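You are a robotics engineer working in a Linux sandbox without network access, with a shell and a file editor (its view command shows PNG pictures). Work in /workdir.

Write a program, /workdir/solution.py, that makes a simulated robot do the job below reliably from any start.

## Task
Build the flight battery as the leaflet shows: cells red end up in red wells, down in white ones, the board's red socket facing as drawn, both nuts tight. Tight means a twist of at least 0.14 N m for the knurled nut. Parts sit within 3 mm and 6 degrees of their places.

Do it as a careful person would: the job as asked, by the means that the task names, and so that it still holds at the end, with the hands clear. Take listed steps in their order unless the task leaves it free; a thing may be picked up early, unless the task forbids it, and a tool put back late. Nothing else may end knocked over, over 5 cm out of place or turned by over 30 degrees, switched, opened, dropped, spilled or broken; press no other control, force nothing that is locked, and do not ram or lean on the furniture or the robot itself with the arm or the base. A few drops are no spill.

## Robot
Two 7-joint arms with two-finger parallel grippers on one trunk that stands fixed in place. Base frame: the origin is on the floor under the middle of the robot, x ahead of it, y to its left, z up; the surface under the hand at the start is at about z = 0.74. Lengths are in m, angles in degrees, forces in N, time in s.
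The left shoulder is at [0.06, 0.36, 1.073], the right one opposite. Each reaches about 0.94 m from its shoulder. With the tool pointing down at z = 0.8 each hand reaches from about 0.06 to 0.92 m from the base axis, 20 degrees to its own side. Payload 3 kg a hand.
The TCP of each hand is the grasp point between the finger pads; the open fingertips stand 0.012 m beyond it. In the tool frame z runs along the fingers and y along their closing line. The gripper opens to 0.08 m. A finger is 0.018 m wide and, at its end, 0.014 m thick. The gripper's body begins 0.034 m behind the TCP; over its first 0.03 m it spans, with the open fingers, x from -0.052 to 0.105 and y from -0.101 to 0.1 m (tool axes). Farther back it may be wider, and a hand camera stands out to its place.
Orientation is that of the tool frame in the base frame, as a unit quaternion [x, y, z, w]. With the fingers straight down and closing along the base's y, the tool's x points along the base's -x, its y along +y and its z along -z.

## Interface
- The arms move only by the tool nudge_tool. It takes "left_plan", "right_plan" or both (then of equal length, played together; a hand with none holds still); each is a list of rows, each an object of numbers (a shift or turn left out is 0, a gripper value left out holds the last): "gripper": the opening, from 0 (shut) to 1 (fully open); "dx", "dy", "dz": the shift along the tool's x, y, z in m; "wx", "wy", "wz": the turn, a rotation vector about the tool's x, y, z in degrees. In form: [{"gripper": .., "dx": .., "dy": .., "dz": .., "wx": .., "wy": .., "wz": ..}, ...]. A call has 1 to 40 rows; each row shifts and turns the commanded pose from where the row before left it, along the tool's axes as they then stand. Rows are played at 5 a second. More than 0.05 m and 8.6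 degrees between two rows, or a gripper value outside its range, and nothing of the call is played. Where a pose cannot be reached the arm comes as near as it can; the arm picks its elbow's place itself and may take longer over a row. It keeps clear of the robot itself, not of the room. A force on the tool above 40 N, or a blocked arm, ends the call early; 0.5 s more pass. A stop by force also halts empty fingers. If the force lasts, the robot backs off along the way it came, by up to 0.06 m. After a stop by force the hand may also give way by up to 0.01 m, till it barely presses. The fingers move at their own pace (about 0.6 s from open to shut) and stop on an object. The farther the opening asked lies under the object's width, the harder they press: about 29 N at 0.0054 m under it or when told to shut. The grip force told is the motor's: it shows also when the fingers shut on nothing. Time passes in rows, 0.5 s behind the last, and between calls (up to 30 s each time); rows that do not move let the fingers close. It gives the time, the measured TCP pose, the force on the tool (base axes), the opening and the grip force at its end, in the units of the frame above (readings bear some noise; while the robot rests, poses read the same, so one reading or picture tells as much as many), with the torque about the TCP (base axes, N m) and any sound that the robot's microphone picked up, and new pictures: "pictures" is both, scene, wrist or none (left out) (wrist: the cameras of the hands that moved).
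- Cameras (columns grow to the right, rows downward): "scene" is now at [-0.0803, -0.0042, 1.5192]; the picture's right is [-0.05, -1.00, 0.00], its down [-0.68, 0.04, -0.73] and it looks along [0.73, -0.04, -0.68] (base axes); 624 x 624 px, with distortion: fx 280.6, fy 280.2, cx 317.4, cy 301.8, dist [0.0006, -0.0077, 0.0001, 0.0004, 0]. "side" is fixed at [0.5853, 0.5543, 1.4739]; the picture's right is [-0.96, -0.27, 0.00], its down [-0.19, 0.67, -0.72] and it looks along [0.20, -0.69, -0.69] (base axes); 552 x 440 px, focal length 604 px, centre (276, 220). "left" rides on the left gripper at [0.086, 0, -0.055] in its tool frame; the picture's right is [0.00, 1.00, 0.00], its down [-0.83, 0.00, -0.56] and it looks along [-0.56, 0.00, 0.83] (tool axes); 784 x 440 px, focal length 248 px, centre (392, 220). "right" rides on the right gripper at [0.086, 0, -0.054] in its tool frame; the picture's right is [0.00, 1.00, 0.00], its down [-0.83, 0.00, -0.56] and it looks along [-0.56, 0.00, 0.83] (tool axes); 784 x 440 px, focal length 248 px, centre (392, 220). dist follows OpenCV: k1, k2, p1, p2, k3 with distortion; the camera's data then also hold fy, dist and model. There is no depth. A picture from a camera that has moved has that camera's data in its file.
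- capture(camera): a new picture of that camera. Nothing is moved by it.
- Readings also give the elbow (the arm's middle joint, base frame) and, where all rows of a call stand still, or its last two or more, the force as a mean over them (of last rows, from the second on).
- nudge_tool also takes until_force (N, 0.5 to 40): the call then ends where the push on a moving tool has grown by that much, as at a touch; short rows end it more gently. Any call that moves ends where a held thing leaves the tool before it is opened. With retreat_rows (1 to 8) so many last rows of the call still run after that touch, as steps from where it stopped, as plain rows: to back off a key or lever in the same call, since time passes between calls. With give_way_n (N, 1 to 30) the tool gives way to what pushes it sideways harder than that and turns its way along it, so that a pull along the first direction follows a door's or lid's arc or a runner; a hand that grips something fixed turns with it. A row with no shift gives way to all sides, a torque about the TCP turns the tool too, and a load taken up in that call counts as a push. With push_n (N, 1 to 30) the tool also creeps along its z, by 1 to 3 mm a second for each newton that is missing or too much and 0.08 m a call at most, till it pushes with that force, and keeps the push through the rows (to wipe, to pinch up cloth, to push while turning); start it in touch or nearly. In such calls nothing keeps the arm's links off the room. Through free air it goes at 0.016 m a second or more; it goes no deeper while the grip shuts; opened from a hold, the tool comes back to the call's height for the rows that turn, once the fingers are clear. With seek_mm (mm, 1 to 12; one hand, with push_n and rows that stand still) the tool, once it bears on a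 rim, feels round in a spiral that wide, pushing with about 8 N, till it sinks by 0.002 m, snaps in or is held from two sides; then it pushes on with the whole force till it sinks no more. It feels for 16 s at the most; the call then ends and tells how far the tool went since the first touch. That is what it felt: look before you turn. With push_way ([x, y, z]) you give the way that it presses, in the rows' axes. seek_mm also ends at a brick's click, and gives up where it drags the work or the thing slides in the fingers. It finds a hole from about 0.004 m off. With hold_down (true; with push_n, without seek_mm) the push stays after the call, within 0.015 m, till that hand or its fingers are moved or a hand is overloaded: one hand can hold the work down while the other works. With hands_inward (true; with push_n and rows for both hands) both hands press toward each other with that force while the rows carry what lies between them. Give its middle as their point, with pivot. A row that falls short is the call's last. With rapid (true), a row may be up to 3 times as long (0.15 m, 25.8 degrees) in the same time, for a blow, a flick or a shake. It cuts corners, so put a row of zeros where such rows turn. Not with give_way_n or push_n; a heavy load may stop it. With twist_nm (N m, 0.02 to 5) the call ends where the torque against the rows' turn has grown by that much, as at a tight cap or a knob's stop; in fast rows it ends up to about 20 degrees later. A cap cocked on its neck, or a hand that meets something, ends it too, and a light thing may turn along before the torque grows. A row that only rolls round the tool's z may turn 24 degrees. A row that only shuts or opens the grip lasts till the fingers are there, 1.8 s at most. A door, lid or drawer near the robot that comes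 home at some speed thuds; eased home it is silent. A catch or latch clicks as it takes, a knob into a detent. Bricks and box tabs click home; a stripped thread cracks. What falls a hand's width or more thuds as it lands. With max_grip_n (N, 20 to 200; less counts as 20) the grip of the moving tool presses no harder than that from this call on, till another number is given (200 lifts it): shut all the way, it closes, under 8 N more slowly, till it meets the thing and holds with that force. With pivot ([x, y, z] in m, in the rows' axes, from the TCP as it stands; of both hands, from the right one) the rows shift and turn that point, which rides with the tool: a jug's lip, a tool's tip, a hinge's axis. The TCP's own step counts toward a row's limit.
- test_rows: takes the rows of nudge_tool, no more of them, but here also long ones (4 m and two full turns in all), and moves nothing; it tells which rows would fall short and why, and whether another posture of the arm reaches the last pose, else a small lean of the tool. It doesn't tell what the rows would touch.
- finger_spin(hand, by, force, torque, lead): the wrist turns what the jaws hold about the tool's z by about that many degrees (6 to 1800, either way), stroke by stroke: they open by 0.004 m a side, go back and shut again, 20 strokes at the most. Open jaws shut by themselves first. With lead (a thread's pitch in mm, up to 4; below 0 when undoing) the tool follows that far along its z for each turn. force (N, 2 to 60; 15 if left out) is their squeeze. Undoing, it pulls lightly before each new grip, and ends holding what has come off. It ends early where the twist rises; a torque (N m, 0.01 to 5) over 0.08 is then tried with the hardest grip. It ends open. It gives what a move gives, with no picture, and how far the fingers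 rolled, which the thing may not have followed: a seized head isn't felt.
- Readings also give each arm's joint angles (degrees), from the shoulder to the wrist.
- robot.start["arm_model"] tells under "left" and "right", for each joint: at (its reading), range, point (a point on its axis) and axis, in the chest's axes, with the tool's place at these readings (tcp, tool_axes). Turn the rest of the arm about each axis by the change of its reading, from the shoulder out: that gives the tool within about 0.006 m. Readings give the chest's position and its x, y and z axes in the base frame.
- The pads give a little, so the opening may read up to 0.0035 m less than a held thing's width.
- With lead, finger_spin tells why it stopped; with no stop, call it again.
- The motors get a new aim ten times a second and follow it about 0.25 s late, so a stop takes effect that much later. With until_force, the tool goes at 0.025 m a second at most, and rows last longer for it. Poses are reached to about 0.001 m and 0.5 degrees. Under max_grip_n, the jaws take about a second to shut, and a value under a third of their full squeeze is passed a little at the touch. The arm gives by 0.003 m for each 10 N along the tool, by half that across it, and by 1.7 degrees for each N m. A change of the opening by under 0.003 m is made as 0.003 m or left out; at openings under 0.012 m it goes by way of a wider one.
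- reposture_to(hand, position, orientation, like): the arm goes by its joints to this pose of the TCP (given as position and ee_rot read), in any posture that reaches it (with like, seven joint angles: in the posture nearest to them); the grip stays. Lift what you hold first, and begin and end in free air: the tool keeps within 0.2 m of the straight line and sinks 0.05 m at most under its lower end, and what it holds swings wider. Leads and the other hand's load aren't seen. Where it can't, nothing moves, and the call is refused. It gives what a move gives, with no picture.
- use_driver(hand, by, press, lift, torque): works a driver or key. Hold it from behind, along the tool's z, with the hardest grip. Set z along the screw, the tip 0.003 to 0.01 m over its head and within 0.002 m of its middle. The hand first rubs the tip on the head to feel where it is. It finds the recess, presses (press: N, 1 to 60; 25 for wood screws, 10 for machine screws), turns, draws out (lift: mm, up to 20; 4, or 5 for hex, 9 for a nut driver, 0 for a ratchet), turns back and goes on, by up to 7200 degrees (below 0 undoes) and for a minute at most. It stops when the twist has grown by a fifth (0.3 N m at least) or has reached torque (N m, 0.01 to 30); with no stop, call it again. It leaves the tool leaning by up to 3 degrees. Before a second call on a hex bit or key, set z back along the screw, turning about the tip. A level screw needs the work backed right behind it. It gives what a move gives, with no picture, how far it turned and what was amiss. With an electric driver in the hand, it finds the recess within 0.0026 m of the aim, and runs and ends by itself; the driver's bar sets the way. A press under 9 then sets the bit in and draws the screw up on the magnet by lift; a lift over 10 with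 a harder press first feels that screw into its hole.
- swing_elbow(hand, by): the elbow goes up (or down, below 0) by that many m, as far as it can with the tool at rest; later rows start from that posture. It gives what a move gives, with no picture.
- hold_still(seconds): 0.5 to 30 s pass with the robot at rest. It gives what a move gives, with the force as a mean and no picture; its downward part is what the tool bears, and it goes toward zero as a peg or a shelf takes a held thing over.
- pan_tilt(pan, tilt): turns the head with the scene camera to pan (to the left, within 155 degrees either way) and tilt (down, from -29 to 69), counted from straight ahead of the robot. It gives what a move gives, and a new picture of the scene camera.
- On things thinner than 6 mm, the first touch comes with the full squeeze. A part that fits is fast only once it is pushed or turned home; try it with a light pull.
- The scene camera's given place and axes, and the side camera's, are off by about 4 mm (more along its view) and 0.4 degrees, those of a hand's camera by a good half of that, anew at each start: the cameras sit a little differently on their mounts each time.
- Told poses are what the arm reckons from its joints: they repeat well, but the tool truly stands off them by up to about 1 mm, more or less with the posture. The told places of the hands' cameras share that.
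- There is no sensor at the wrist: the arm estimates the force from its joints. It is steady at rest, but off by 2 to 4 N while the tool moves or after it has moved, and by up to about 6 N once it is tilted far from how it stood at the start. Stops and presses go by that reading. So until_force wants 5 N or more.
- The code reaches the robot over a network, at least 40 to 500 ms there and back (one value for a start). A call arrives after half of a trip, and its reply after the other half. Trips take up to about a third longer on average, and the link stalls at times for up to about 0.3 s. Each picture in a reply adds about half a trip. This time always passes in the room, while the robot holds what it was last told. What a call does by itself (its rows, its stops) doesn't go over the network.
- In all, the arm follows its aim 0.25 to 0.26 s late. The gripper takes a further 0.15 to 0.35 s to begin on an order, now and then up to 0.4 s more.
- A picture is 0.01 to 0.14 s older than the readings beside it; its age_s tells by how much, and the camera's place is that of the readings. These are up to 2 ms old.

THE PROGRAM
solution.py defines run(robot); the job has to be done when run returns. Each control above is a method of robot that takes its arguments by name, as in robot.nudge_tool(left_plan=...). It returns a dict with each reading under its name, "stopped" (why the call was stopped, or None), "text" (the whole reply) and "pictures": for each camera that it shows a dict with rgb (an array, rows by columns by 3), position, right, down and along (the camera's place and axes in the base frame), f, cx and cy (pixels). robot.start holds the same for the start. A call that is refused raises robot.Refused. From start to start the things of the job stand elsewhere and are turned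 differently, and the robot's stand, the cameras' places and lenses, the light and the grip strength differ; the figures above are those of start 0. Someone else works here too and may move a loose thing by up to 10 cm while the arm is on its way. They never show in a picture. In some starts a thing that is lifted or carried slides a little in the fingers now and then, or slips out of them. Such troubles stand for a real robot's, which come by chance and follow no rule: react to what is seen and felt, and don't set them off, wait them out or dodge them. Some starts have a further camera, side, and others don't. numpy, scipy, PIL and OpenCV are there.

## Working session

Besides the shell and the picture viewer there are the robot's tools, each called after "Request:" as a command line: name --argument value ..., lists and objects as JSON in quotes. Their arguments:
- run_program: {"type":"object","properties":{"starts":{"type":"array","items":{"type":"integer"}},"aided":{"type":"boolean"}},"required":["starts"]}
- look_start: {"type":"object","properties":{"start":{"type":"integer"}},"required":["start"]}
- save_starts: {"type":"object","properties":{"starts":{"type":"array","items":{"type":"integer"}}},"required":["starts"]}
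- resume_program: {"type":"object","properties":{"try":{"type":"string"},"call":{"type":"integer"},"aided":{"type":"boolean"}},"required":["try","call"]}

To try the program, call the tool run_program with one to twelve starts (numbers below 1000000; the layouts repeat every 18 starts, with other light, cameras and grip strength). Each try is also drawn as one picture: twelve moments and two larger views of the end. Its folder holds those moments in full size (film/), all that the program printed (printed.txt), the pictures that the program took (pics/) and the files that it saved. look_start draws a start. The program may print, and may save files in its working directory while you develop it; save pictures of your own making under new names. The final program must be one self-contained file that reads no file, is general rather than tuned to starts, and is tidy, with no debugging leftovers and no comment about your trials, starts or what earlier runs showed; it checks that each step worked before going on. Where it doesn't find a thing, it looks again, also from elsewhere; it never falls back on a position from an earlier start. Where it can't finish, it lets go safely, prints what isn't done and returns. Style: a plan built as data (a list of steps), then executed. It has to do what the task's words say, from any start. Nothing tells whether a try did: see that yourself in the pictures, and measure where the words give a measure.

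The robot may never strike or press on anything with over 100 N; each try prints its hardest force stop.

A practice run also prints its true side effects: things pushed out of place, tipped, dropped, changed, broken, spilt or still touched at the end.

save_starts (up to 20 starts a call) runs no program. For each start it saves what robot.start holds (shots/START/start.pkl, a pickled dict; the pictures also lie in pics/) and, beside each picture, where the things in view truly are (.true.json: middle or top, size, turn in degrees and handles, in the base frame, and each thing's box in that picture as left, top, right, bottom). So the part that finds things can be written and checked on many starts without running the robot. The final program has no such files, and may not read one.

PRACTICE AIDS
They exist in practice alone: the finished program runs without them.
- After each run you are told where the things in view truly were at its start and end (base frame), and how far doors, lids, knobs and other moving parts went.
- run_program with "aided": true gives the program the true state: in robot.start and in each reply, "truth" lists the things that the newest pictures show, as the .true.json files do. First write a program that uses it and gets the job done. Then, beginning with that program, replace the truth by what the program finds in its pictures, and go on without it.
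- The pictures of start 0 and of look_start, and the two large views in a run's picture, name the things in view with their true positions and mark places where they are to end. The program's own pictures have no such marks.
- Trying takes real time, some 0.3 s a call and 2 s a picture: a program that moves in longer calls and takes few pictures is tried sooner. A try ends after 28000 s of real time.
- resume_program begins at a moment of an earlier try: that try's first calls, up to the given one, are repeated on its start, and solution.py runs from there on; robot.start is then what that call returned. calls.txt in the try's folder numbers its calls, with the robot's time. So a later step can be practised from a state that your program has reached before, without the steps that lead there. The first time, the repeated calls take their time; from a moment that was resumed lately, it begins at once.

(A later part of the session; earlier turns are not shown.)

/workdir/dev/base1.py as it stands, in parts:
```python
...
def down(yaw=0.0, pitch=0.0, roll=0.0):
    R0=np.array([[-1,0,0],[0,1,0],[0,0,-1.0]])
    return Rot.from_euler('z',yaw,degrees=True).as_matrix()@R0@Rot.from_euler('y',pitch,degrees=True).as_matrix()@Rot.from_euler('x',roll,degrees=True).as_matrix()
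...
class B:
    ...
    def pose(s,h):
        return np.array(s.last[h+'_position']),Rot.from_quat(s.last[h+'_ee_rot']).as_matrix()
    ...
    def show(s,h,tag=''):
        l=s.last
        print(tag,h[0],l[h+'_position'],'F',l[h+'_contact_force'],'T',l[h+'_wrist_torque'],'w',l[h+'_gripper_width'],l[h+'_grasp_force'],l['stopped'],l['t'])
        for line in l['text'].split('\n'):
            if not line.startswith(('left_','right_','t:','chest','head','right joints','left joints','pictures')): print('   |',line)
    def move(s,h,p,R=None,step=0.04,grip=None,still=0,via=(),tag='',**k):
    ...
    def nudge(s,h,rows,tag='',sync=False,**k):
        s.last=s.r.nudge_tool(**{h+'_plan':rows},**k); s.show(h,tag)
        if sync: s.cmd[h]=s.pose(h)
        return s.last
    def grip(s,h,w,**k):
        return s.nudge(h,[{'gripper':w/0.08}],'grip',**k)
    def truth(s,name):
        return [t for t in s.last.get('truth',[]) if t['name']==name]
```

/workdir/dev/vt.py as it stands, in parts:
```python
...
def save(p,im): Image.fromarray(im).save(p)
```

```bash
cd /workdir; cat $(ls -d runs/* | tail -1)/printed.txt | grep -vE '^grip|turn -240|   \|' | cut -c1-300 | sed 's/; the commanded.*//; s/knurle/n/g; s/contac/b/; s/pack b/p/' | tr -d "'"
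```

```text
turn 90 r [0.6007, -0.0903, 0.8335] F [0.2, -3.5, 1.4] T [0.04, 0.07, -0.17] w 0.0187 23.6 None 201.3
      yaw -93.4
      [(p, [0.604, -0.043, 0.78], -93.0, 0, [0.74, 0.821]), (b, [0.604, -0.043, 0.82], -93.0, 0, [0.811, 0.829]), (n, [0.601, -0.091, 0.824], 110.0, 0, [0.818, 0.831]), (n, [0.674, -0.291, 0.746], 126.0, 0, [0.74, 0.753])]
      yaw 147.4
turn 240 r [0.6002, -0.09, 0.8331] F [-0.3, -4.0, 0.3] T [-0.04, -0.07, -0.02] w 0.0192 23.3 stopped in row 2 (right hand): the torque grew by the amount asked
      yaw 132.7
      [(p, [0.604, -0.043, 0.78], -93.0, 0, [0.74, 0.821]), (b, [0.604, -0.043, 0.82], -93.0, 0, [0.811, 0.829]), (n, [0.601, -0.091, 0.824], 93.0, 0, [0.818, 0.831]), (n, [0.674, -0.291, 0.746], 126.0, 0, [0.74, 0.753])]
      yaw -82.5
turn 240 r [0.6006, -0.0908, 0.8333] F [0.3, -0.5, 0.2] T [-0.23, -0.11, -0.11] w 0.0192 23.1 stopped in row 2 (right hand): the torque grew by the amount asked
      yaw -84.5
      [(p, [0.604, -0.043, 0.78], -93.0, 0, [0.74, 0.821]), (b, [0.604, -0.043, 0.82], -93.0, 0, [0.811, 0.828]), (n, [0.601, -0.091, 0.824], 94.0, 0, [0.818, 0.831]), (n, [0.674, -0.291, 0.746], 126.0, 0, [0.74, 0.753])]
      yaw -82.7
turn 240 r [0.601, -0.091, 0.833] F [1.1, -0.1, 0.4] T [0.02, 0.09, -0.11] w 0.0192 23.0 stopped in row 8 (right hand): the torque grew by the amount asked
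      yaw 118.8
      [(p, [0.604, -0.043, 0.78], -93.0, 0, [0.74, 0.82]), (b, [0.604, -0.043, 0.82], -93.0, 0, [0.811, 0.828]), (n, [0.601, -0.091, 0.824], -65.0, 0, [0.817, 0.83]), (n, [0.674, -0.291, 0.746], 126.0, 0, [0.74, 0.753])]
      yaw -82.5
turn 240 r [0.6009, -0.0908, 0.8331] F [0.2, 1.0, -0.1] T [0.14, -0.04, -0.03] w 0.0187 23.0 stopped in row 4 (right hand): the torque grew by the amount asked
      yaw -127.7
      [(p, [0.604, -0.043, 0.78], -93.0, 0, [0.74, 0.82]), (b, [0.604, -0.043, 0.82], -93.0, 0, [0.811, 0.828]), (n, [0.601, -0.091, 0.824], -110.0, 0, [0.817, 0.83]), (n, [0.674, -0.291, 0.746], 126.0, 0, [0.74, 0.753])]
      yaw -82.5
turn 240 r [0.6009, -0.0906, 0.8333] F [0.1, -0.4, 0.9] T [0.04, 0.14, -0.11] w 0.019 22.7 stopped in row 2 (right hand): the torque grew by the amount asked
      yaw -91.5
      [(p, [0.604, -0.043, 0.78], -93.0, 0, [0.74, 0.82]), (b, [0.604, -0.043, 0.82], -93.0, 0, [0.811, 0.828]), (n, [0.601, -0.091, 0.824], -119.0, 0, [0.817, 0.83]), (n, [0.674, -0.291, 0.746], 126.0, 0, [0.74, 0.753])]
      yaw -82.3
turn 240 r [0.6004, -0.0911, 0.8331] F [-1.0, -1.4, 0.2] T [-0.37, -0.12, -0.09] w 0.0192 22.4 None 241.9
      yaw 37.4
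      [(p, [0.604, -0.043, 0.78], -93.0, 0, [0.74, 0.821]), (b, [0.604, -0.043, 0.82], -93.0, 0, [0.811, 0.829]), (n, [0.601, -0.091, 0.823], 1.0, 0, [0.817, 0.83]), (n, [0.674, -0.291, 0.746], 126.0, 0, [0.74, 0.753])]
 err [ 0.2  0.1 -0.1] [ 0.04 -0.11  0.  ] r [0.6006, -0.0905, 0.8899] F [0.3, 0.3, -0.8] T [-0.08, -0.3, -0.11] w 0.0302 0.1 None 244.4
 err [ 0.7 -0.9 -0.4] [ 0.57 -0.11 -0.11] r [0.6747, -0.2919, 0.8896] F [0.9, -0.6, 0.2] T [0.14, -0.07, 0.09] w 0.0403 0.0 None 246.4
 err [ 0.9  0.4 -0.7] [ 0.46 -0.11  0.  ] r [0.6749, -0.2906, 0.7548] F [0.2, 0.2, 0.2] T [-0.15, -0.19, -0.12] w 0.0403 0.1 None 248.8
 err [ 0.7  0.2 -0.1] [ 0.34 -0.11  0.  ] r [0.6747, -0.2908, 0.8699] F [1.3, 0.3, -1.4] T [0.29, -0.15, -0.2] w 0.0187 22.5 None 252.4
 err [ 0.2 -0.4  0.7] [ 0.23 -0.23  0.23] r [0.6002, -0.0004, 0.8707] F [1.0, 0.9, -0.2] T [-0.06, -0.31, 0.01] w 0.0187 22.4 None 254.8
{name: pase, centre: [0.604, -0.043, 0.78], size: [0.118, 0.074, 0.08], yaw: -93.0, tilt: 0, foot_top_z: [0.74, 0.82]}
 err [-0.3 -0.   0.4] [ 0.34 -0.11  0.34] r [0.6062, 0.0049, 0.8404] F [-1.0, 0.7, 0.5] T [-0.01, -0.24, 0.11] w 0.0187 23.2 None 256.7
 err [ 0.2  0.3 12.4] [ 0.34 -0.11  0.34] r [0.6067, 0.0052, 0.8324] F [1.3, 0.0, -0.1] T [-0.14, 0.1, 0.05] w 0.0187 22.9 stopped in row 8 (right hand): the force on the tool changed by as much as was asked
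      [(p, [0.603, -0.043, 0.78], -93.0, 0, [0.74, 0.82]), (b, [0.603, -0.043, 0.82], -93.0, 0, [0.811, 0.828]), (n, [0.601, -0.091, 0.823], 1.0, 0, [0.817, 0.83]), (n, [0.606, 0.005, 0.825], 126.0, 0, [0.818, 0.831])]
turn 80 r [0.6067, 0.0049, 0.8318] F [0.8, 2.5, -3.3] T [-0.04, 0.02, 0.08] w 0.0187 23.1 None 261.8
      yaw -79.8
      [(p, [0.606, -0.042, 0.781], -91.0, 0, [0.74, 0.821]), (b, [0.606, -0.042, 0.82], -91.0, 0, [0.811, 0.829]), (n, [0.606, -0.09, 0.823], 3.0, 0, [0.817, 0.83]), (n, [0.607, 0.005, 0.825], 46.0, 0, [0.818, 0.832])]
      yaw 160.7
turn 240 r [0.6065, 0.0054, 0.8319] F [0.8, 2.2, 0.3] T [0.06, 0.03, -0.01] w 0.0192 23.3 stopped in row 6 (right hand): the torque grew by the amount asked
      yaw 34.5
      [(p, [0.607, -0.042, 0.78], -91.0, 0, [0.74, 0.821]), (b, [0.607, -0.042, 0.82], -91.0, 0, [0.811, 0.829]), (n, [0.606, -0.09, 0.823], 3.0, 0, [0.817, 0.83]), (n, [0.607, 0.006, 0.825], -80.0, 0, [0.818, 0.831])]
      yaw -84.7
turn 240 r [0.6062, 0.006, 0.8324] F [1.4, 4.3, -1.4] T [-0.05, -0.01, -0.08] w 0.0192 23.1 None 278.1
      yaw 34.3
      [(p, [0.606, -0.042, 0.781], -90.0, 1, [0.74, 0.822]), (b, [0.605, -0.042, 0.821], -90.0, 1, [0.811, 0.83]), (n, [0.605, -0.091, 0.823], 4.0, 1, [0.817, 0.83]), (n, [0.606, 0.005, 0.825], 40.0, 1, [0.818, 0.832])]
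      yaw -84.7
turn 240 r [0.6065, 0.0066, 0.832] F [1.3, 1.2, -0.7] T [0.08, 0.01, -0.12] w 0.0187 22.7 stopped in row 10 (right hand): the torque grew by the amount asked
      yaw 35.7
      [(p, [0.605, -0.042, 0.781], -91.0, 0, [0.74, 0.821]), (b, [0.605, -0.042, 0.82], -90.0, 0, [0.811, 0.829]), (n, [0.605, -0.09, 0.823], 4.0, 0, [0.817, 0.83]), (n, [0.606, 0.006, 0.824], 162.0, 0, [0.817, 0.83])]
      yaw -84.2
turn 240 r [0.6058, 0.0068, 0.8323] F [1.5, 4.7, -1.4] T [-0.16, 0.02, -0.24] w 0.019 22.9 None 297.8
      yaw 35.7
      [(p, [0.605, -0.041, 0.781], -91.0, 0, [0.74, 0.821]), (b, [0.605, -0.042, 0.82], -91.0, 0, [0.811, 0.829]), (n, [0.605, -0.089, 0.823], 3.0, 0, [0.817, 0.83]), (n, [0.606, 0.007, 0.823], -80.0, 0, [0.816, 0.83])]
      yaw -83.8
turn 240 r [0.6063, 0.0063, 0.8324] F [2.1, 1.9, -1.0] T [-0.09, 0.22, -0.01] w 0.0192 22.8 stopped in row 2 (right hand): the torque grew by the amount asked
      yaw -91.1
      [(p, [0.606, -0.041, 0.78], -91.0, 0, [0.74, 0.821]), (b, [0.605, -0.04, 0.82], -91.0, 0, [0.811, 0.828]), (n, [0.605, -0.089, 0.823], 3.0, 0, [0.817, 0.83]), (n, [0.606, 0.007, 0.823], -87.0, 0, [0.816, 0.829])]
      yaw -79.2
turn 240 r [0.6066, 0.0066, 0.8321] F [0.8, 3.0, 0.4] T [-0.18, -0.11, 0.02] w 0.019 22.9 None 311.7
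      yaw 40.9
      [(p, [0.604, -0.043, 0.78], -91.0, 0, [0.74, 0.821]), (b, [0.604, -0.043, 0.82], -91.0, 0, [0.811, 0.829]), (n, [0.603, -0.091, 0.823], 3.0, 0, [0.817, 0.83]), (n, [0.605, 0.005, 0.822], 35.0, 0, [0.816, 0.829])]
      yaw -78.7
turn 240 r [0.6067, 0.0062, 0.8323] F [1.2, 0.4, -0.3] T [-0.15, 0.07, 0.13] w 0.019 23.0 None 320.5
      yaw 40.6
      [(p, [0.606, -0.041, 0.78], -92.0, 0, [0.74, 0.821]), (b, [0.605, -0.041, 0.82], -92.0, 0, [0.811, 0.829]), (n, [0.604, -0.089, 0.823], 2.0, 0, [0.817, 0.83]), (n, [0.607, 0.007, 0.822], 157.0, 0, [0.815, 0.828])]
```

```bash
cd /workdir; tail -1 runs/010_start12/calls.txt; cat >> dev/base1.py <<'EOF'
def tr(b):
    print('     ',' | '.join('%s %s %d %d %s'%(t['name'][:4],t['centre'],t['yaw'],t['tilt'],t['foot_top_z']) for t in b.last['truth'] if t['name'] in('knurled nut','pack base','contact board')))
def yaw_of(b,h):
    R=b.pose(h)[1]; return np.degrees(np.arctan2(-R[1,0],-R[0,0]))
def turn(b,h,deg,per=24,lead=0.0007,**k):
    n=int(np.ceil(abs(deg)/per))
    b.nudge(h,[{'wz':deg/n,'dz':lead*deg/n/360}]*n,'turn %d'%deg,**k); print('      yaw',round(yaw_of(b,h),1))
def spin(b,h,**k):
    b.last=b.r.finger_spin(hand=h,**k); b.show(h,'spin'); b.cmd[h]=b.pose(h)
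    b.last=b.r.nudge_tool(**{h+'_plan':[{'dx':0}]},pictures='wrist'); tr(b)
EOF
cat dev/base1.py > solution.py; cat >> solution.py <<'EOF'
def run(robot):
    b=B(robot)
    h='right'
    b.grip(h,0.03); p=b.cmd[h][0]; b.move(h,[p[0],p[1],0.830],down(20))
    spin(b,h,by=500,lead=0.7,torque=0.2)
    p=b.cmd[h][0]; b.move(h,[p[0],p[1],0.87])
    n=min(b.truth('knurled nut'),key=lambda t:t['centre'][1])['centre']
    b.move(h,[n[0],n[1],0.87],down(0))
    b.move(h,[n[0],n[1],0.831],step=0.01,still=1)
    for i in range(4): spin(b,h,by=540,lead=0.7,torque=0.2)
EOF
```

```text
153 320.5 s nudge_tool
```

Request:
resume_program --try "runs/010_start12" --call 153 --aided true

```text
start 12: the program ran to its end; ended at 517 s after 15 calls; force stops 0; side effects: none; picture: runs/011_start12/film.png
truly, at the start (base frame, m): pack base middle [0.603, -0.043, 0.78], turned -93.0 degrees; flight cell middle [0.663, 0.146, 0.776], turned -66.0 degrees; flight cell middle [0.679, 0.107, 0.776], turned -16.0 degrees; flight cell middle [0.701, 0.163, 0.776], turned 34.0 degrees; flight cell middle [0.718, 0.124, 0.776], turned 84.0 degrees; flight cell middle [0.739, 0.18, 0.776], turned 134.0 degrees; flight cell middle [0.756, 0.141, 0.776], turned -176.0 degrees; cell spacer middle [0.842, -0.338, 0.746], turned -89.0 degrees; contact board middle [0.782, -0.087, 0.748], turned -81.0 degrees; knurled nut middle [0.589, -0.287, 0.746], turned -150.0 degrees; knurled nut middle [0.674, -0.291, 0.746], turned 126.0 degrees; cell holder middle [0.709, 0.144, 0.748], turned -66.0 degrees
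truly, at the end (base frame, m): pack base middle [0.624, -0.055, 0.78], turned -125.0 degrees; flight cell middle [0.623, -0.025, 0.777], turned 145.0 degrees; flight cell middle [0.652, -0.045, 0.777], turned -165.0 degrees; flight cell middle [0.596, -0.065, 0.777], turned -113.0 degrees; flight cell middle [0.638, -0.064, 0.777], turned -66.0 degrees; flight cell middle [0.625, -0.084, 0.777], turned -16.0 degrees; flight cell middle [0.61, -0.045, 0.777], turned -104.0 degrees; cell spacer middle [0.624, -0.055, 0.806], turned -125.0 degrees; contact board middle [0.624, -0.055, 0.82], turned -125.0 degrees; knurled nut middle [0.596, -0.094, 0.82], turned 144.0 degrees; knurled nut middle [0.652, -0.015, 0.82], turned -19.0 degrees; cell holder middle [0.709, 0.144, 0.748], turned -66.0 degrees; flight battery leaflet middle [1.017, -0.064, 0.873], turned -93.0 degrees
grip r [0.6068, 0.0064, 0.8324] F [1.6, 1.5, 0.1] T [-0.13, 0.22, -0.01] w 0.0299 0.2 None 321.8
 err [-0.2 -0.6  0.6] [ 0.08 -0.45  0.04] r [0.6065, 0.0058, 0.8306] F [0.7, 1.4, 0.0] T [0.04, -0.1, -0.18] w 0.0299 0.0 None 323.2
spin r [0.6078, 0.0069, 0.8284] F [0.8, 1.2, -0.6] T [-0.21, -0.09, 0.03] w 0.0312 0.1 None 360.9
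   | fingers rolled: 500.0
   | strokes: 4
      pack [0.606, -0.04, 0.78] -92 0 [0.74, 0.82] | cont [0.606, -0.04, 0.82] -92 0 [0.811, 0.828] | knur [0.605, -0.088, 0.823] 2 0 [0.817, 0.83] | knur [0.608, 0.008, 0.82] 15 0 [0.814, 0.827]
 err [ 0.1  0.1 -0.1] [0. 0. 0.] r [0.6079, 0.007, 0.8699] F [2.0, 1.6, -2.0] T [-0.13, 0.12, -0.15] w 0.0312 0.1 None 363.2
 err [-0.3  0.7 -0.5] [ 0.23  0.   -0.11] r [0.6047, -0.0873, 0.8695] F [0.6, 2.6, -1.3] T [-0.19, -0.08, 0.08] w 0.0312 0.0 None 365.6
 err [-0.2  0.1 -1.1] [0.11 0.   0.11] r [0.6048, -0.0879, 0.8299] F [0.1, 0.6, -0.2] T [-0.07, -0.1, 0.09] w 0.0312 0.1 None 367.4
spin r [0.6026, -0.09, 0.8295] F [0.3, 0.5, 0.2] T [0.0, 0.1, -0.18] w 0.0315 0.0 None 406.9
   | fingers rolled: 540.0
   | strokes: 5
      pack [0.605, -0.042, 0.78] -92 0 [0.74, 0.82] | cont [0.605, -0.042, 0.82] -92 0 [0.811, 0.828] | knur [0.603, -0.09, 0.822] -177 0 [0.815, 0.828] | knur [0.606, 0.006, 0.82] 15 0 [0.814, 0.827]
spin r [0.602, -0.0912, 0.8295] F [0.4, 0.6, 0.3] T [0.04, -0.08, -0.01] w 0.0312 0.1 None 446.9
   | fingers rolled: 540.0
   | strokes: 5
      pack [0.604, -0.044, 0.78] -94 0 [0.74, 0.82] | cont [0.604, -0.044, 0.82] -94 0 [0.811, 0.828] | knur [0.601, -0.092, 0.821] 4 0 [0.814, 0.827] | knur [0.607, 0.004, 0.82] 13 0 [0.814, 0.827]
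spin r [0.598, -0.0934, 0.8284] F [0.2, 1.4, -1.4] T [-0.35, -0.17, -0.09] w 0.0307 0.0 None 487.0
   | fingers rolled: 540.0
   | strokes: 5
      pack [0.603, -0.046, 0.78] -96 0 [0.74, 0.82] | cont [0.603, -0.046, 0.82] -96 1 [0.811, 0.829] | knur [0.598, -0.094, 0.82] -162 0 [0.813, 0.826] | knur [0.608, 0.002, 0.82] 11 0 [0.814, 0.827]
spin r [0.5963, -0.0942, 0.83] F [0.9, 1.7, -0.4] T [-0.08, -0.04, 0.06] w 0.0299 0.0 the twist at the wrist rose to the torque asked for 515.4
   | fingers rolled: 153.0
   | strokes: 4
   | stopped: the twist at the wrist rose to the torque asked for
      pack [0.624, -0.055, 0.78] -125 0 [0.74, 0.82] | cont [0.624, -0.055, 0.82] -125 1 [0.811, 0.829] | knur [0.596, -0.094, 0.82] 144 0 [0.813, 0.826] | knur [0.652, -0.015, 0.82] -19 0 [0.814, 0.827]
```

```bash
cd /workdir; cat $(ls -d runs/* | tail -1)/printed.txt | cut -c1-300 | head -12; tail -1 $(ls -d runs/* | tail -1)/calls.txt
```

```text
grip r [0.6068, 0.0064, 0.8324] F [1.6, 1.5, 0.1] T [-0.13, 0.22, -0.01] w 0.0299 0.2 None 321.8
 err [-0.2 -0.6  0.6] [ 0.08 -0.45  0.04] r [0.6065, 0.0058, 0.8306] F [0.7, 1.4, 0.0] T [0.04, -0.1, -0.18] w 0.0299 0.0 None 323.2
spin r [0.6078, 0.0069, 0.8284] F [0.8, 1.2, -0.6] T [-0.21, -0.09, 0.03] w 0.0312 0.1 None 360.9
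   | fingers rolled: 500.0
   | strokes: 4
      pack [0.606, -0.04, 0.78] -92 0 [0.74, 0.82] | cont [0.606, -0.04, 0.82] -92 0 [0.811, 0.828] | knur [0.605, -0.088, 0.823] 2 0 [0.817, 0.83] | knur [0.608, 0.008, 0.82] 15 0 [0.814, 0.827]
 err [ 0.1  0.1 -0.1] [0. 0. 0.] r [0.6079, 0.007, 0.8699] F [2.0, 1.6, -2.0] T [-0.13, 0.12, -0.15] w 0.0312 0.1 None 363.2
 err [-0.3  0.7 -0.5] [ 0.23  0.   -0.11] r [0.6047, -0.0873, 0.8695] F [0.6, 2.6, -1.3] T [-0.19, -0.08, 0.08] w 0.0312 0.0 None 365.6
 err [-0.2  0.1 -1.1] [0.11 0.   0.11] r [0.6048, -0.0879, 0.8299] F [0.1, 0.6, -0.2] T [-0.07, -0.1, 0.09] w 0.0312 0.1 None 367.4
spin r [0.6026, -0.09, 0.8295] F [0.3, 0.5, 0.2] T [0.0, 0.1, -0.18] w 0.0315 0.0 None 406.9
   | fingers rolled: 540.0
   | strokes: 5
168 516.3 s nudge_tool
```

```bash
cd /workdir; cat dev/base1.py > solution.py; cat >> solution.py <<'EOF'
def run(robot):
    b=B(robot)
    h='right'
    p=b.cmd[h][0]; b.move(h,[p[0],p[1],0.87]); b.move(h,[0.596,-0.094,0.87],down(85))
    n=np.array([0.652,-0.015,0.8295]); R=down(-125,-45)
    b.move('left',n+[0.05,0.1,0.12],down(-125),grip=0.04)
    b.move('left',n-0.04*R[:,2],R,pictures='wrist')
    b.move('left',n,R,step=0.01,until_force=8,still=1,pictures='wrist')
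    b.grip('left',0.0)
    print(b.last['left_joint angles'])
    b.move(h,[0.596,-0.094,0.829],step=0.01,still=1,until_force=8,pictures='both'); tr(b)
    for k in range(3):
        b.grip(h,0.0)
        for i in range(10):
            b.last=robot.nudge_tool(right_plan=[{'wz':6},{'dx':0}],pictures='wrist' if i%3==0 else 'none')
            n=min(b.truth('knurled nut'),key=lambda t:t['centre'][1]) if i%3==0 else {}
            print(round(yaw_of(b,h),1),b.last['right_wrist_torque'][2],b.last['right_contact_force'],b.last['left_contact_force'],n.get('yaw'),b.last['stopped'],[l for l in b.last['text'].split('\n') if 'ound' in l or 'crack' in l])
        b.grip(h,0.028,pictures='wrist'); tr(b)
        turn(b,h,-60,lead=0)
EOF
```

```text
(no output)
```

Request:
resume_program --try "runs/011_start12" --call 168 --aided true

```text
start 12: the program ran to its end; ended at 583 s after 46 calls; force stops 0; side effects: pack nut2 is still touched; picture: runs/012_start12/film.png
truly, at the start (base frame, m): pack base middle [0.603, -0.043, 0.78], turned -93.0 degrees; flight cell middle [0.663, 0.146, 0.776], turned -66.0 degrees; flight cell middle [0.679, 0.107, 0.776], turned -16.0 degrees; flight cell middle [0.701, 0.163, 0.776], turned 34.0 degrees; flight cell middle [0.718, 0.124, 0.776], turned 84.0 degrees; flight cell middle [0.739, 0.18, 0.776], turned 134.0 degrees; flight cell middle [0.756, 0.141, 0.776], turned -176.0 degrees; cell spacer middle [0.842, -0.338, 0.746], turned -89.0 degrees; contact board middle [0.782, -0.087, 0.748], turned -81.0 degrees; knurled nut middle [0.589, -0.287, 0.746], turned -150.0 degrees; knurled nut middle [0.674, -0.291, 0.746], turned 126.0 degrees; cell holder middle [0.709, 0.144, 0.748], turned -66.0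 degrees
truly, at the end (base frame, m): pack base middle [0.623, -0.055, 0.78], turned -125.0 degrees; flight cell middle [0.623, -0.025, 0.777], turned 145.0 degrees; flight cell middle [0.652, -0.045, 0.777], turned -165.0 degrees; flight cell middle [0.596, -0.065, 0.777], turned -114.0 degrees; flight cell middle [0.638, -0.065, 0.777], turned -66.0 degrees; flight cell middle [0.624, -0.085, 0.777], turned -16.0 degrees; flight cell middle [0.609, -0.045, 0.777], turned -104.0 degrees; cell spacer middle [0.624, -0.055, 0.806], turned -125.0 degrees; contact board middle [0.624, -0.056, 0.82], turned -125.0 degrees; knurled nut middle [0.596, -0.094, 0.82], turned 128.0 degrees; knurled nut middle [0.651, -0.016, 0.82], turned -19.0 degrees; cell holder middle [0.709, 0.144, 0.748], turned -66.0 degrees; flight battery leaflet middle [1.017, -0.064, 0.873], turned -93.0 degrees
5, 0.78] -125 0 [0.74, 0.82] | cont [0.624, -0.055, 0.82] -125 1 [0.811, 0.829] | knur [0.596, -0.094, 0.82] 135 0 [0.813, 0.826] | knur [0.652, -0.016, 0.82] -19 0 [0.814, 0.827]
turn -60 r [0.5957, -0.0935, 0.8292] F [0.2, 1.5, -0.8] T [-0.11, 0.04, -0.02] w 0.0281 0.0 None 548.5
      yaw 85.5
grip r [0.5958, -0.0942, 0.8294] F [1.0, 1.4, 1.2] T [-0.15, -0.07, 0.12] w 0.0187 23.0 None 549.9
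79.0 0.05 [-1.6, 1.3, 0.4] [-2.2, 1.0, -2.0] 134.0 None []
73.0 0.2 [-2.8, 1.3, 0.7] [-1.5, 1.0, -1.5] None None []
67.2 -0.07 [-2.8, 2.5, 1.5] [-1.4, 1.6, -1.8] None None []
60.9 0.29 [-1.7, 1.8, -1.0] [-1.4, 1.0, -0.5] 132.0 None []
54.7 0.12 [2.4, 1.9, -1.1] [-1.2, 0.6, -1.0] None None []
48.7 0.02 [-0.3, 1.6, 0.1] [-2.3, 1.1, -1.0] None None []
42.8 0.03 [1.3, 1.6, 0.0] [-1.3, 2.4, -0.6] 132.0 None []
37.1 0.23 [1.0, 0.7, -1.2] [-1.1, 2.8, -0.7] None None []
31.2 0.13 [0.5, 2.6, 0.4] [-1.0, 2.5, -0.8] None None []
25.0 -0.05 [2.2, 1.6, 0.9] [-0.7, 2.0, -0.8] 130.0 None []
grip r [0.5958, -0.0942, 0.8291] F [1.5, 1.1, 0.9] T [-0.01, 0.22, -0.1] w 0.0281 0.0 None 564.2
      pack [0.624, -0.055, 0.78] -125 0 [0.74, 0.82] | cont [0.624, -0.056, 0.82] -125 1 [0.811, 0.829] | knur [0.596, -0.094, 0.82] 130 0 [0.813, 0.826] | knur [0.651, -0.016, 0.82] -19 0 [0.814, 0.827]
turn -60 r [0.5959, -0.0944, 0.8293] F [-0.1, 0.5, -0.6] T [-0.13, -0.25, 0.09] w 0.0281 0.0 None 565.8
      yaw 85.1
grip r [0.5958, -0.0945, 0.8292] F [0.5, 2.1, 0.1] T [-0.3, 0.02, 0.12] w 0.019 23.2 None 567.1
78.8 0.11 [0.6, 2.3, -0.4] [-2.0, 2.5, -0.8] 130.0 None []
73.2 0.01 [-0.9, 1.1, 0.7] [-2.0, 3.0, -0.9] None None []
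67.2 0.31 [-2.5, 2.3, 0.8] [-1.4, 2.4, -0.8] None None []
60.7 0.06 [0.8, 1.4, 0.5] [-1.5, 2.4, -0.8] 129.0 None []
54.8 0.04 [-0.8, 2.8, 0.7] [-1.4, 1.9, -1.0] None None []
48.9 -0.09 [-5.9, 1.5, 2.8] [-2.2, 3.0, -0.9] None None []
42.7 -0.07 [-0.5, 1.1, -0.7] [-3.4, 2.5, -0.9] 130.0 None []
37.2 0.01 [-0.2, 2.2, -0.1] [-3.5, 2.3, -0.6] None None []
31.1 0.38 [-0.5, 2.7, -1.3] [-2.9, 1.7, -0.8] None None []
25.0 0.12 [0.4, 2.3, 0.1] [-2.8, 1.9, -0.7] 127.0 None []
grip r [0.596, -0.0939, 0.8292] F [0.8, 1.7, -0.1] T [-0.1, 0.03, 0.03] w 0.0281 0.0 None 581.4
      pack [0.623, -0.055, 0.78] -125 0 [0.74, 0.82] | cont [0.624, -0.056, 0.82] -125 1 [0.811, 0.829] | knur [0.596, -0.094, 0.82] 127 0 [0.813, 0.826] | knur [0.651, -0.016, 0.82] -19 0 [0.814, 0.827]
turn -60 r [0.5955, -0.0941, 0.8291] F [2.3, 1.5, 0.6] T [-0.03, 0.09, -0.02] w 0.0281 0.1 None 582.9
      yaw 85.2
```

```bash
cd /workdir; cat $(ls -d runs/* | tail -1)/printed.txt | cut -c1-250 | head -32; tail -1 $(ls -d runs/* | tail -1)/calls.txt
```

```text
 err [-0.1 -0.4 -0.1] [0.   0.   0.08] r [0.596, -0.0947, 0.8699] F [1.3, 0.7, -1.1] T [-0.17, 0.09, -0.21] w 0.0299 0.0 None 517.6
 err [ 0.  -0.5 -0.2] [-0.01 -0.16 -0.43] r [0.596, -0.0945, 0.8698] F [2.1, 1.9, -0.4] T [-0.24, -0.16, -0.1] w 0.0299 0.0 None 518.6
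 err [-0.4  0.3 -0.3] [ 0.05  0.15 -0.08] l [0.7016, 0.0853, 0.9492] F [-0.3, 0.4, -1.8] T [-0.1, -0.23, -0.06] w 0.0398 0.1 None 522.5
 err [-0.2  0.  -0.4] [-0.23  0.09 -0.01] l [0.668, 0.0082, 0.8574] F [-2.3, 1.6, -2.6] T [-0.19, -0.16, 0.15] w 0.0398 0.0 None 524.7
 err [-0.2 -0.1  0. ] [-0.22  0.21 -0.17] l [0.6518, -0.0151, 0.8295] F [-1.5, 1.5, -2.0] T [-0.01, -0.03, 0.22] w 0.0398 0.1 None 527.3
grip l [0.6518, -0.0151, 0.8296] F [-1.7, 1.7, -2.0] T [-0.01, -0.04, 0.23] w 0.0192 22.9 None 528.8
[-18.5, 74.8, 60.7, 80.3, -17.0, 60.3, -96.9]
 err [ 0.  -0.7  0.1] [-0.01 -0.16 -0.43] r [0.596, -0.0947, 0.8291] F [0.9, 0.7, 0.1] T [-0.04, -0.19, 0.05] w 0.0299 0.1 None 531.5
      pack [0.624, -0.055, 0.78] -125 0 [0.74, 0.82] | cont [0.624, -0.055, 0.82] -125 1 [0.811, 0.829] | knur [0.596, -0.094, 0.82] 144 0 [0.813, 0.826] | knur [0.652, -0.015, 0.82] -19 0 [0.814, 0.827]
grip r [0.5962, -0.0948, 0.8291] F [1.3, 0.3, 0.0] T [0.07, -0.19, 0.02] w 0.0187 23.2 None 533.2
79.0 0.07 [0.4, 2.5, -0.1] [-1.4, 1.4, -1.9] 143.0 None []
72.9 0.1 [-1.0, 1.6, 0.8] [-1.4, 1.7, -2.0] None None []
66.7 0.07 [0.3, 2.1, 0.9] [-1.6, 1.8, -1.8] None None []
60.9 -0.01 [0.9, 1.5, -0.2] [-1.4, 1.4, -1.8] 142.0 None []
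54.9 -0.04 [0.3, 2.2, -0.4] [-2.2, 0.6, -2.0] None None []
49.0 0.02 [-0.2, 0.9, 0.9] [-2.6, 0.9, -1.5] None None []
43.1 0.09 [0.1, 1.3, 1.2] [-2.4, 0.4, -2.0] 137.0 None []
37.0 0.17 [-2.7, 0.4, -0.4] [-1.6, 0.1, -1.4] None None []
30.9 0.03 [0.0, 1.1, 0.7] [-1.8, 0.6, -2.0] None None []
24.8 0.25 [1.0, 0.8, 0.1] [-1.9, 0.8, -1.2] 135.0 None []
grip r [0.5955, -0.0942, 0.829] F [1.4, 0.2, 0.2] T [-0.02, 0.16, 0.17] w 0.0281 0.1 None 547.0
      pack [0.624, -0.055, 0.78] -125 0 [0.74, 0.82] | cont [0.624, -0.055, 0.82] -125 1 [0.811, 0.829] | knur [0.596, -0.094, 0.82] 135 0 [0.813, 0.826] | knur [0.652, -0.016, 0.82] -19 0 [0.814, 0.827]
turn -60 r [0.5957, -0.0935, 0.8292] F [0.2, 1.5, -0.8] T [-0.11, 0.04, -0.02] w 0.0281 0.0 None 548.5
      yaw 85.5
grip r [0.5958, -0.0942, 0.8294] F [1.0, 1.4, 1.2] T [-0.15, -0.07, 0.12] w 0.0187 23.0 None 549.9
79.0 0.05 [-1.6, 1.3, 0.4] [-2.2, 1.0, -2.0] 134.0 None []
73.0 0.2 [-2.8, 1.3, 0.7] [-1.5, 1.0, -1.5] None None []
67.2 -0.07 [-2.8, 2.5, 1.5] [-1.4, 1.6, -1.8] None None []
60.9 0.29 [-1.7, 1.8, -1.0] [-1.4, 1.0, -0.5] 132.0 None []
54.7 0.12 [2.4, 1.9, -1.1] [-1.2, 0.6, -1.0] None None []
48.7 0.02 [-0.3, 1.6, 0.1] [-2.3, 1.1, -1.0] None None []
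42.8 0.03 [1.3, 1.6, 0.0] [-1.3, 2.4, -0.6] 132.0 None []
214 582.9 s nudge_tool
```

```bash
cd /workdir; cat dev/base1.py > solution.py; cat >> solution.py <<'EOF'
def run(robot):
    b=B(robot)
    h='right'
    def ny():
        b.last=robot.nudge_tool(right_plan=[{'dx':0}],pictures='wrist')
        return min(b.truth('knurled nut'),key=lambda t:t['centre'][1])['yaw'],b.truth('pack base')[0]['yaw']
    x,y=0.596,-0.0942
    b.move(h,[x,y,0.834],down(55),step=0.003,still=1)
    b.grip(h,0.0)
    for i in range(10):
        b.last=robot.nudge_tool(right_plan=[{'dz':0.0012}]); print(b.last['right_position'],b.last['right_contact_force'],b.last['stopped'])
        if b.last['right_position'][2]<0.8275: break
    b.grip(h,0.028)
    b.cmd[h]=b.pose(h); b.move(h,[x,y,0.84],down(85),step=0.003,still=1)
    for z,per in((0.829,20),(0.8268,20),(0.8268,20),(0.8268,4),(0.8268,4),(0.8268,20)):
        b.cmd[h]=b.pose(h); b.move(h,[x,y,z],down(85),step=0.003,still=1)
        b.grip(h,0.0); turn(b,h,60,per=per,lead=0); t0=b.last['right_wrist_torque'][2]; b.grip(h,0.028); print('>>',z,per,'drop',round(t0-b.last['right_wrist_torque'][2],2),ny())
    b.cmd[h]=b.pose(h); b.move(h,[x,y,0.8275],down(55),step=0.003,still=1)
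    for tq in (0.2,0.5):
        b.last=robot.finger_spin(hand=h,by=25,force=60,torque=tq,lead=0.7); b.show(h,'spin'); print('>>',ny(),yaw_of(b,h))
EOF
```

```text
(no output)
```

Request:
resume_program --try "runs/012_start12" --call 214 --aided true

```text
start 12: the program ran to its end; ended at 668 s after 49 calls; force stops 0; side effects: pack nut2 is still touched; picture: runs/013_start12/film.png
truly, at the start (base frame, m): pack base middle [0.603, -0.043, 0.78], turned -93.0 degrees; flight cell middle [0.663, 0.146, 0.776], turned -66.0 degrees; flight cell middle [0.679, 0.107, 0.776], turned -16.0 degrees; flight cell middle [0.701, 0.163, 0.776], turned 34.0 degrees; flight cell middle [0.718, 0.124, 0.776], turned 84.0 degrees; flight cell middle [0.739, 0.18, 0.776], turned 134.0 degrees; flight cell middle [0.756, 0.141, 0.776], turned -176.0 degrees; cell spacer middle [0.842, -0.338, 0.746], turned -89.0 degrees; contact board middle [0.782, -0.087, 0.748], turned -81.0 degrees; knurled nut middle [0.589, -0.287, 0.746], turned -150.0 degrees; knurled nut middle [0.674, -0.291, 0.746], turned 126.0 degrees; cell holder middle [0.709, 0.144, 0.748], turned -66.0 degrees
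truly, at the end (base frame, m): pack base middle [0.623, -0.055, 0.78], turned -126.0 degrees; flight cell middle [0.623, -0.025, 0.777], turned 145.0 degrees; flight cell middle [0.651, -0.045, 0.777], turned -166.0 degrees; flight cell middle [0.595, -0.064, 0.777], turned -115.0 degrees; flight cell middle [0.637, -0.065, 0.777], turned -67.0 degrees; flight cell middle [0.623, -0.084, 0.777], turned -17.0 degrees; flight cell middle [0.609, -0.045, 0.777], turned -105.0 degrees; cell spacer middle [0.623, -0.055, 0.806], turned -126.0 degrees; contact board middle [0.623, -0.055, 0.82], turned -126.0 degrees; knurled nut middle [0.595, -0.094, 0.82], turned 122.0 degrees; knurled nut middle [0.651, -0.016, 0.82], turned -21.0 degrees; cell holder middle [0.709, 0.144, 0.748], turned -66.0 degrees; flight battery leaflet middle [1.017, -0.064, 0.873], turned -93.0 degrees
.0281 0.1 None 614.2
>> 0.8268 20 drop 0.05 (127.0, -125.0)
 err [-0.1 -0.2  0.1] [-0.17 -0.15  0.06] r [0.5959, -0.0944, 0.8269] F [0.2, 1.8, -1.5] T [-0.18, -0.03, -0.19] w 0.0281 0.0 None 617.8
grip r [0.5952, -0.0943, 0.8271] F [-1.7, 1.1, -0.4] T [-0.04, 0.0, -0.14] w 0.0192 22.4 None 619.2
turn 60 r [0.5954, -0.0941, 0.8271] F [-1.5, 3.1, 0.5] T [-0.2, -0.01, 0.32] w 0.0192 22.9 None 620.5
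      yaw 24.8
grip r [0.5954, -0.0941, 0.8271] F [1.6, 0.5, 0.1] T [-0.05, -0.04, 0.12] w 0.0281 0.0 None 622.3
>> 0.8268 20 drop 0.2 (126.0, -126.0)
 err [ 0.5 -0.5  0.2] [-0.01 -0.16  0.06] r [0.5965, -0.0947, 0.827] F [-0.6, 1.7, -1.0] T [0.03, -0.15, -0.16] w 0.0281 0.0 None 625.9
grip r [0.596, -0.0947, 0.827] F [-1.7, 2.0, -0.4] T [-0.19, 0.08, 0.0] w 0.0192 22.8 None 627.3
turn 60 r [0.596, -0.0945, 0.827] F [-4.6, 1.4, 0.7] T [-0.07, -0.04, 0.11] w 0.019 23.3 None 631.1
      yaw 25.3
grip r [0.5965, -0.0948, 0.8271] F [0.5, 1.8, 0.0] T [-0.19, 0.1, 0.02] w 0.0281 0.1 None 632.4
>> 0.8268 4 drop 0.09 (126.0, -125.0)
 err [ 0.2 -0.3  0.3] [0.09 0.24 0.06] r [0.5962, -0.0945, 0.8271] F [-0.4, 1.6, -2.2] T [-0.06, -0.23, -0.02] w 0.0281 0.1 None 636.1
grip r [0.5963, -0.0944, 0.8272] F [-0.6, 1.9, -1.9] T [-0.11, -0.23, -0.05] w 0.0192 22.4 None 637.5
turn 60 r [0.5958, -0.0939, 0.8271] F [-1.0, 1.8, 0.4] T [-0.17, -0.04, 0.21] w 0.019 23.2 None 641.2
      yaw 25.0
grip r [0.5959, -0.0941, 0.8271] F [0.5, 1.7, -1.3] T [-0.3, -0.06, 0.13] w 0.0281 0.0 None 642.9
>> 0.8268 4 drop 0.08 (124.0, -126.0)
 err [-0.1 -0.2  0.4] [ 0.16 -0.01  0.06] r [0.5959, -0.0944, 0.8272] F [1.5, 2.4, -0.8] T [-0.16, -0.01, 0.12] w 0.0281 0.1 None 646.6
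grip r [0.5956, -0.0944, 0.8272] F [1.3, 2.3, -0.5] T [-0.26, 0.13, 0.1] w 0.0192 22.8 None 648.0
turn 60 r [0.5959, -0.0943, 0.827] F [-1.6, 1.8, 0.3] T [-0.28, -0.31, -0.06] w 0.019 23.0 None 649.3
      yaw 24.8
grip r [0.596, -0.0942, 0.8271] F [-0.5, 0.5, 0.3] T [-0.28, -0.31, -0.11] w 0.0281 0.2 None 650.7
>> 0.8268 20 drop 0.05 (124.0, -125.0)
 err [ 0.   0.  -0.4] [ 0.    0.   -0.08] r [0.596, -0.0942, 0.8271] F [1.7, 0.4, -0.6] T [-0.07, -0.07, 0.22] w 0.0281 0.1 None 653.6
spin r [0.595, -0.0946, 0.8278] F [0.8, 1.3, 1.0] T [-0.3, -0.18, 0.06] w 0.0307 0.0 None 659.8
   | fingers rolled: 25.0
   | strokes: 1
>> (122.0, -126.0) 29.79608998412611
spin r [0.5949, -0.0936, 0.8278] F [0.0, 1.2, -1.4] T [-0.03, -0.29, 0.07] w 0.0302 0.0 None 666.7
   | fingers rolled: 25.0
   | strokes: 1
>> (122.0, -126.0) 4.9303543785448705
```

```bash
cd /workdir; cat $(ls -d runs/* | tail -1)/printed.txt | grep -E '^\[|^>>|^spin|\|' | cut -c1-200 ; tail -1 $(ls -d runs/* | tail -1)/calls.txt
```

```text
[0.5963, -0.0942, 0.8341] [2.0, 4.0, -0.9] None
[0.5963, -0.0942, 0.834] [0.0, 2.1, 1.9] None
[0.5965, -0.0941, 0.8335] [-2.7, 0.2, 10.8] None
[0.5966, -0.0942, 0.8325] [-1.9, 1.3, 9.2] None
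[0.5967, -0.0941, 0.8322] [-0.8, 1.4, 7.4] None
[0.5967, -0.0941, 0.8321] [1.8, 3.6, 2.9] None
[0.5968, -0.0941, 0.8321] [-5.9, -1.1, 19.9] None
[0.5968, -0.094, 0.832] [-0.3, 2.7, 8.7] None
[0.5969, -0.094, 0.832] [-0.5, 4.3, 10.1] None
[0.5969, -0.094, 0.832] [-3.3, 1.3, 23.0] None
>> 0.829 20 drop 0.11 (127.0, -125.0)
>> 0.8268 20 drop 0.05 (127.0, -125.0)
>> 0.8268 20 drop 0.2 (126.0, -126.0)
>> 0.8268 4 drop 0.09 (126.0, -125.0)
>> 0.8268 4 drop 0.08 (124.0, -126.0)
>> 0.8268 20 drop 0.05 (124.0, -125.0)
spin r [0.595, -0.0946, 0.8278] F [0.8, 1.3, 1.0] T [-0.3, -0.18, 0.06] w 0.0307 0.0 None 659.8
   | fingers rolled: 25.0
   | strokes: 1
>> (122.0, -126.0) 29.79608998412611
spin r [0.5949, -0.0936, 0.8278] F [0.0, 1.2, -1.4] T [-0.03, -0.29, 0.07] w 0.0302 0.0 None 666.7
   | fingers rolled: 25.0
   | strokes: 1
>> (122.0, -126.0) 4.9303543785448705
263 667.6 s nudge_tool
```

```bash
cd /workdir; ls runs/012_start12/pics/*.png | xargs -n1 basename | head -8; python3 -c "
from PIL import Image
import numpy as np,glob
def c(f,box,s): im=Image.open(f).convert('RGB').crop(box); a=np.array(im.resize((im.width*s,im.height*s),Image.LANCZOS)).astype(float); return (255*(a/255)**0.55).astype('uint8')
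a=c('runs/004_start12/pics/000_right.png',(230,275,330,375),5)
b=c('runs/004_start12/pics/039_right.png',(320,275,420,375),5)
f=sorted(glob.glob('runs/012_start12/pics/*_left.png'))[-1]
d=c(f,(342,275,442,375),5)
f=sorted(glob.glob('runs/012_start12/pics/*_right.png'))[-2]
e=c(f,(342,275,442,375),5)
Image.fromarray(np.hstack([a,b,e])).save('view/m.png')"
```

```text
215_right.png
219_left.png
220_left.png
222_right.png
222_scene.png
224_right.png
227_right.png
230_right.pngxargs: basename: terminated by signal 13
```

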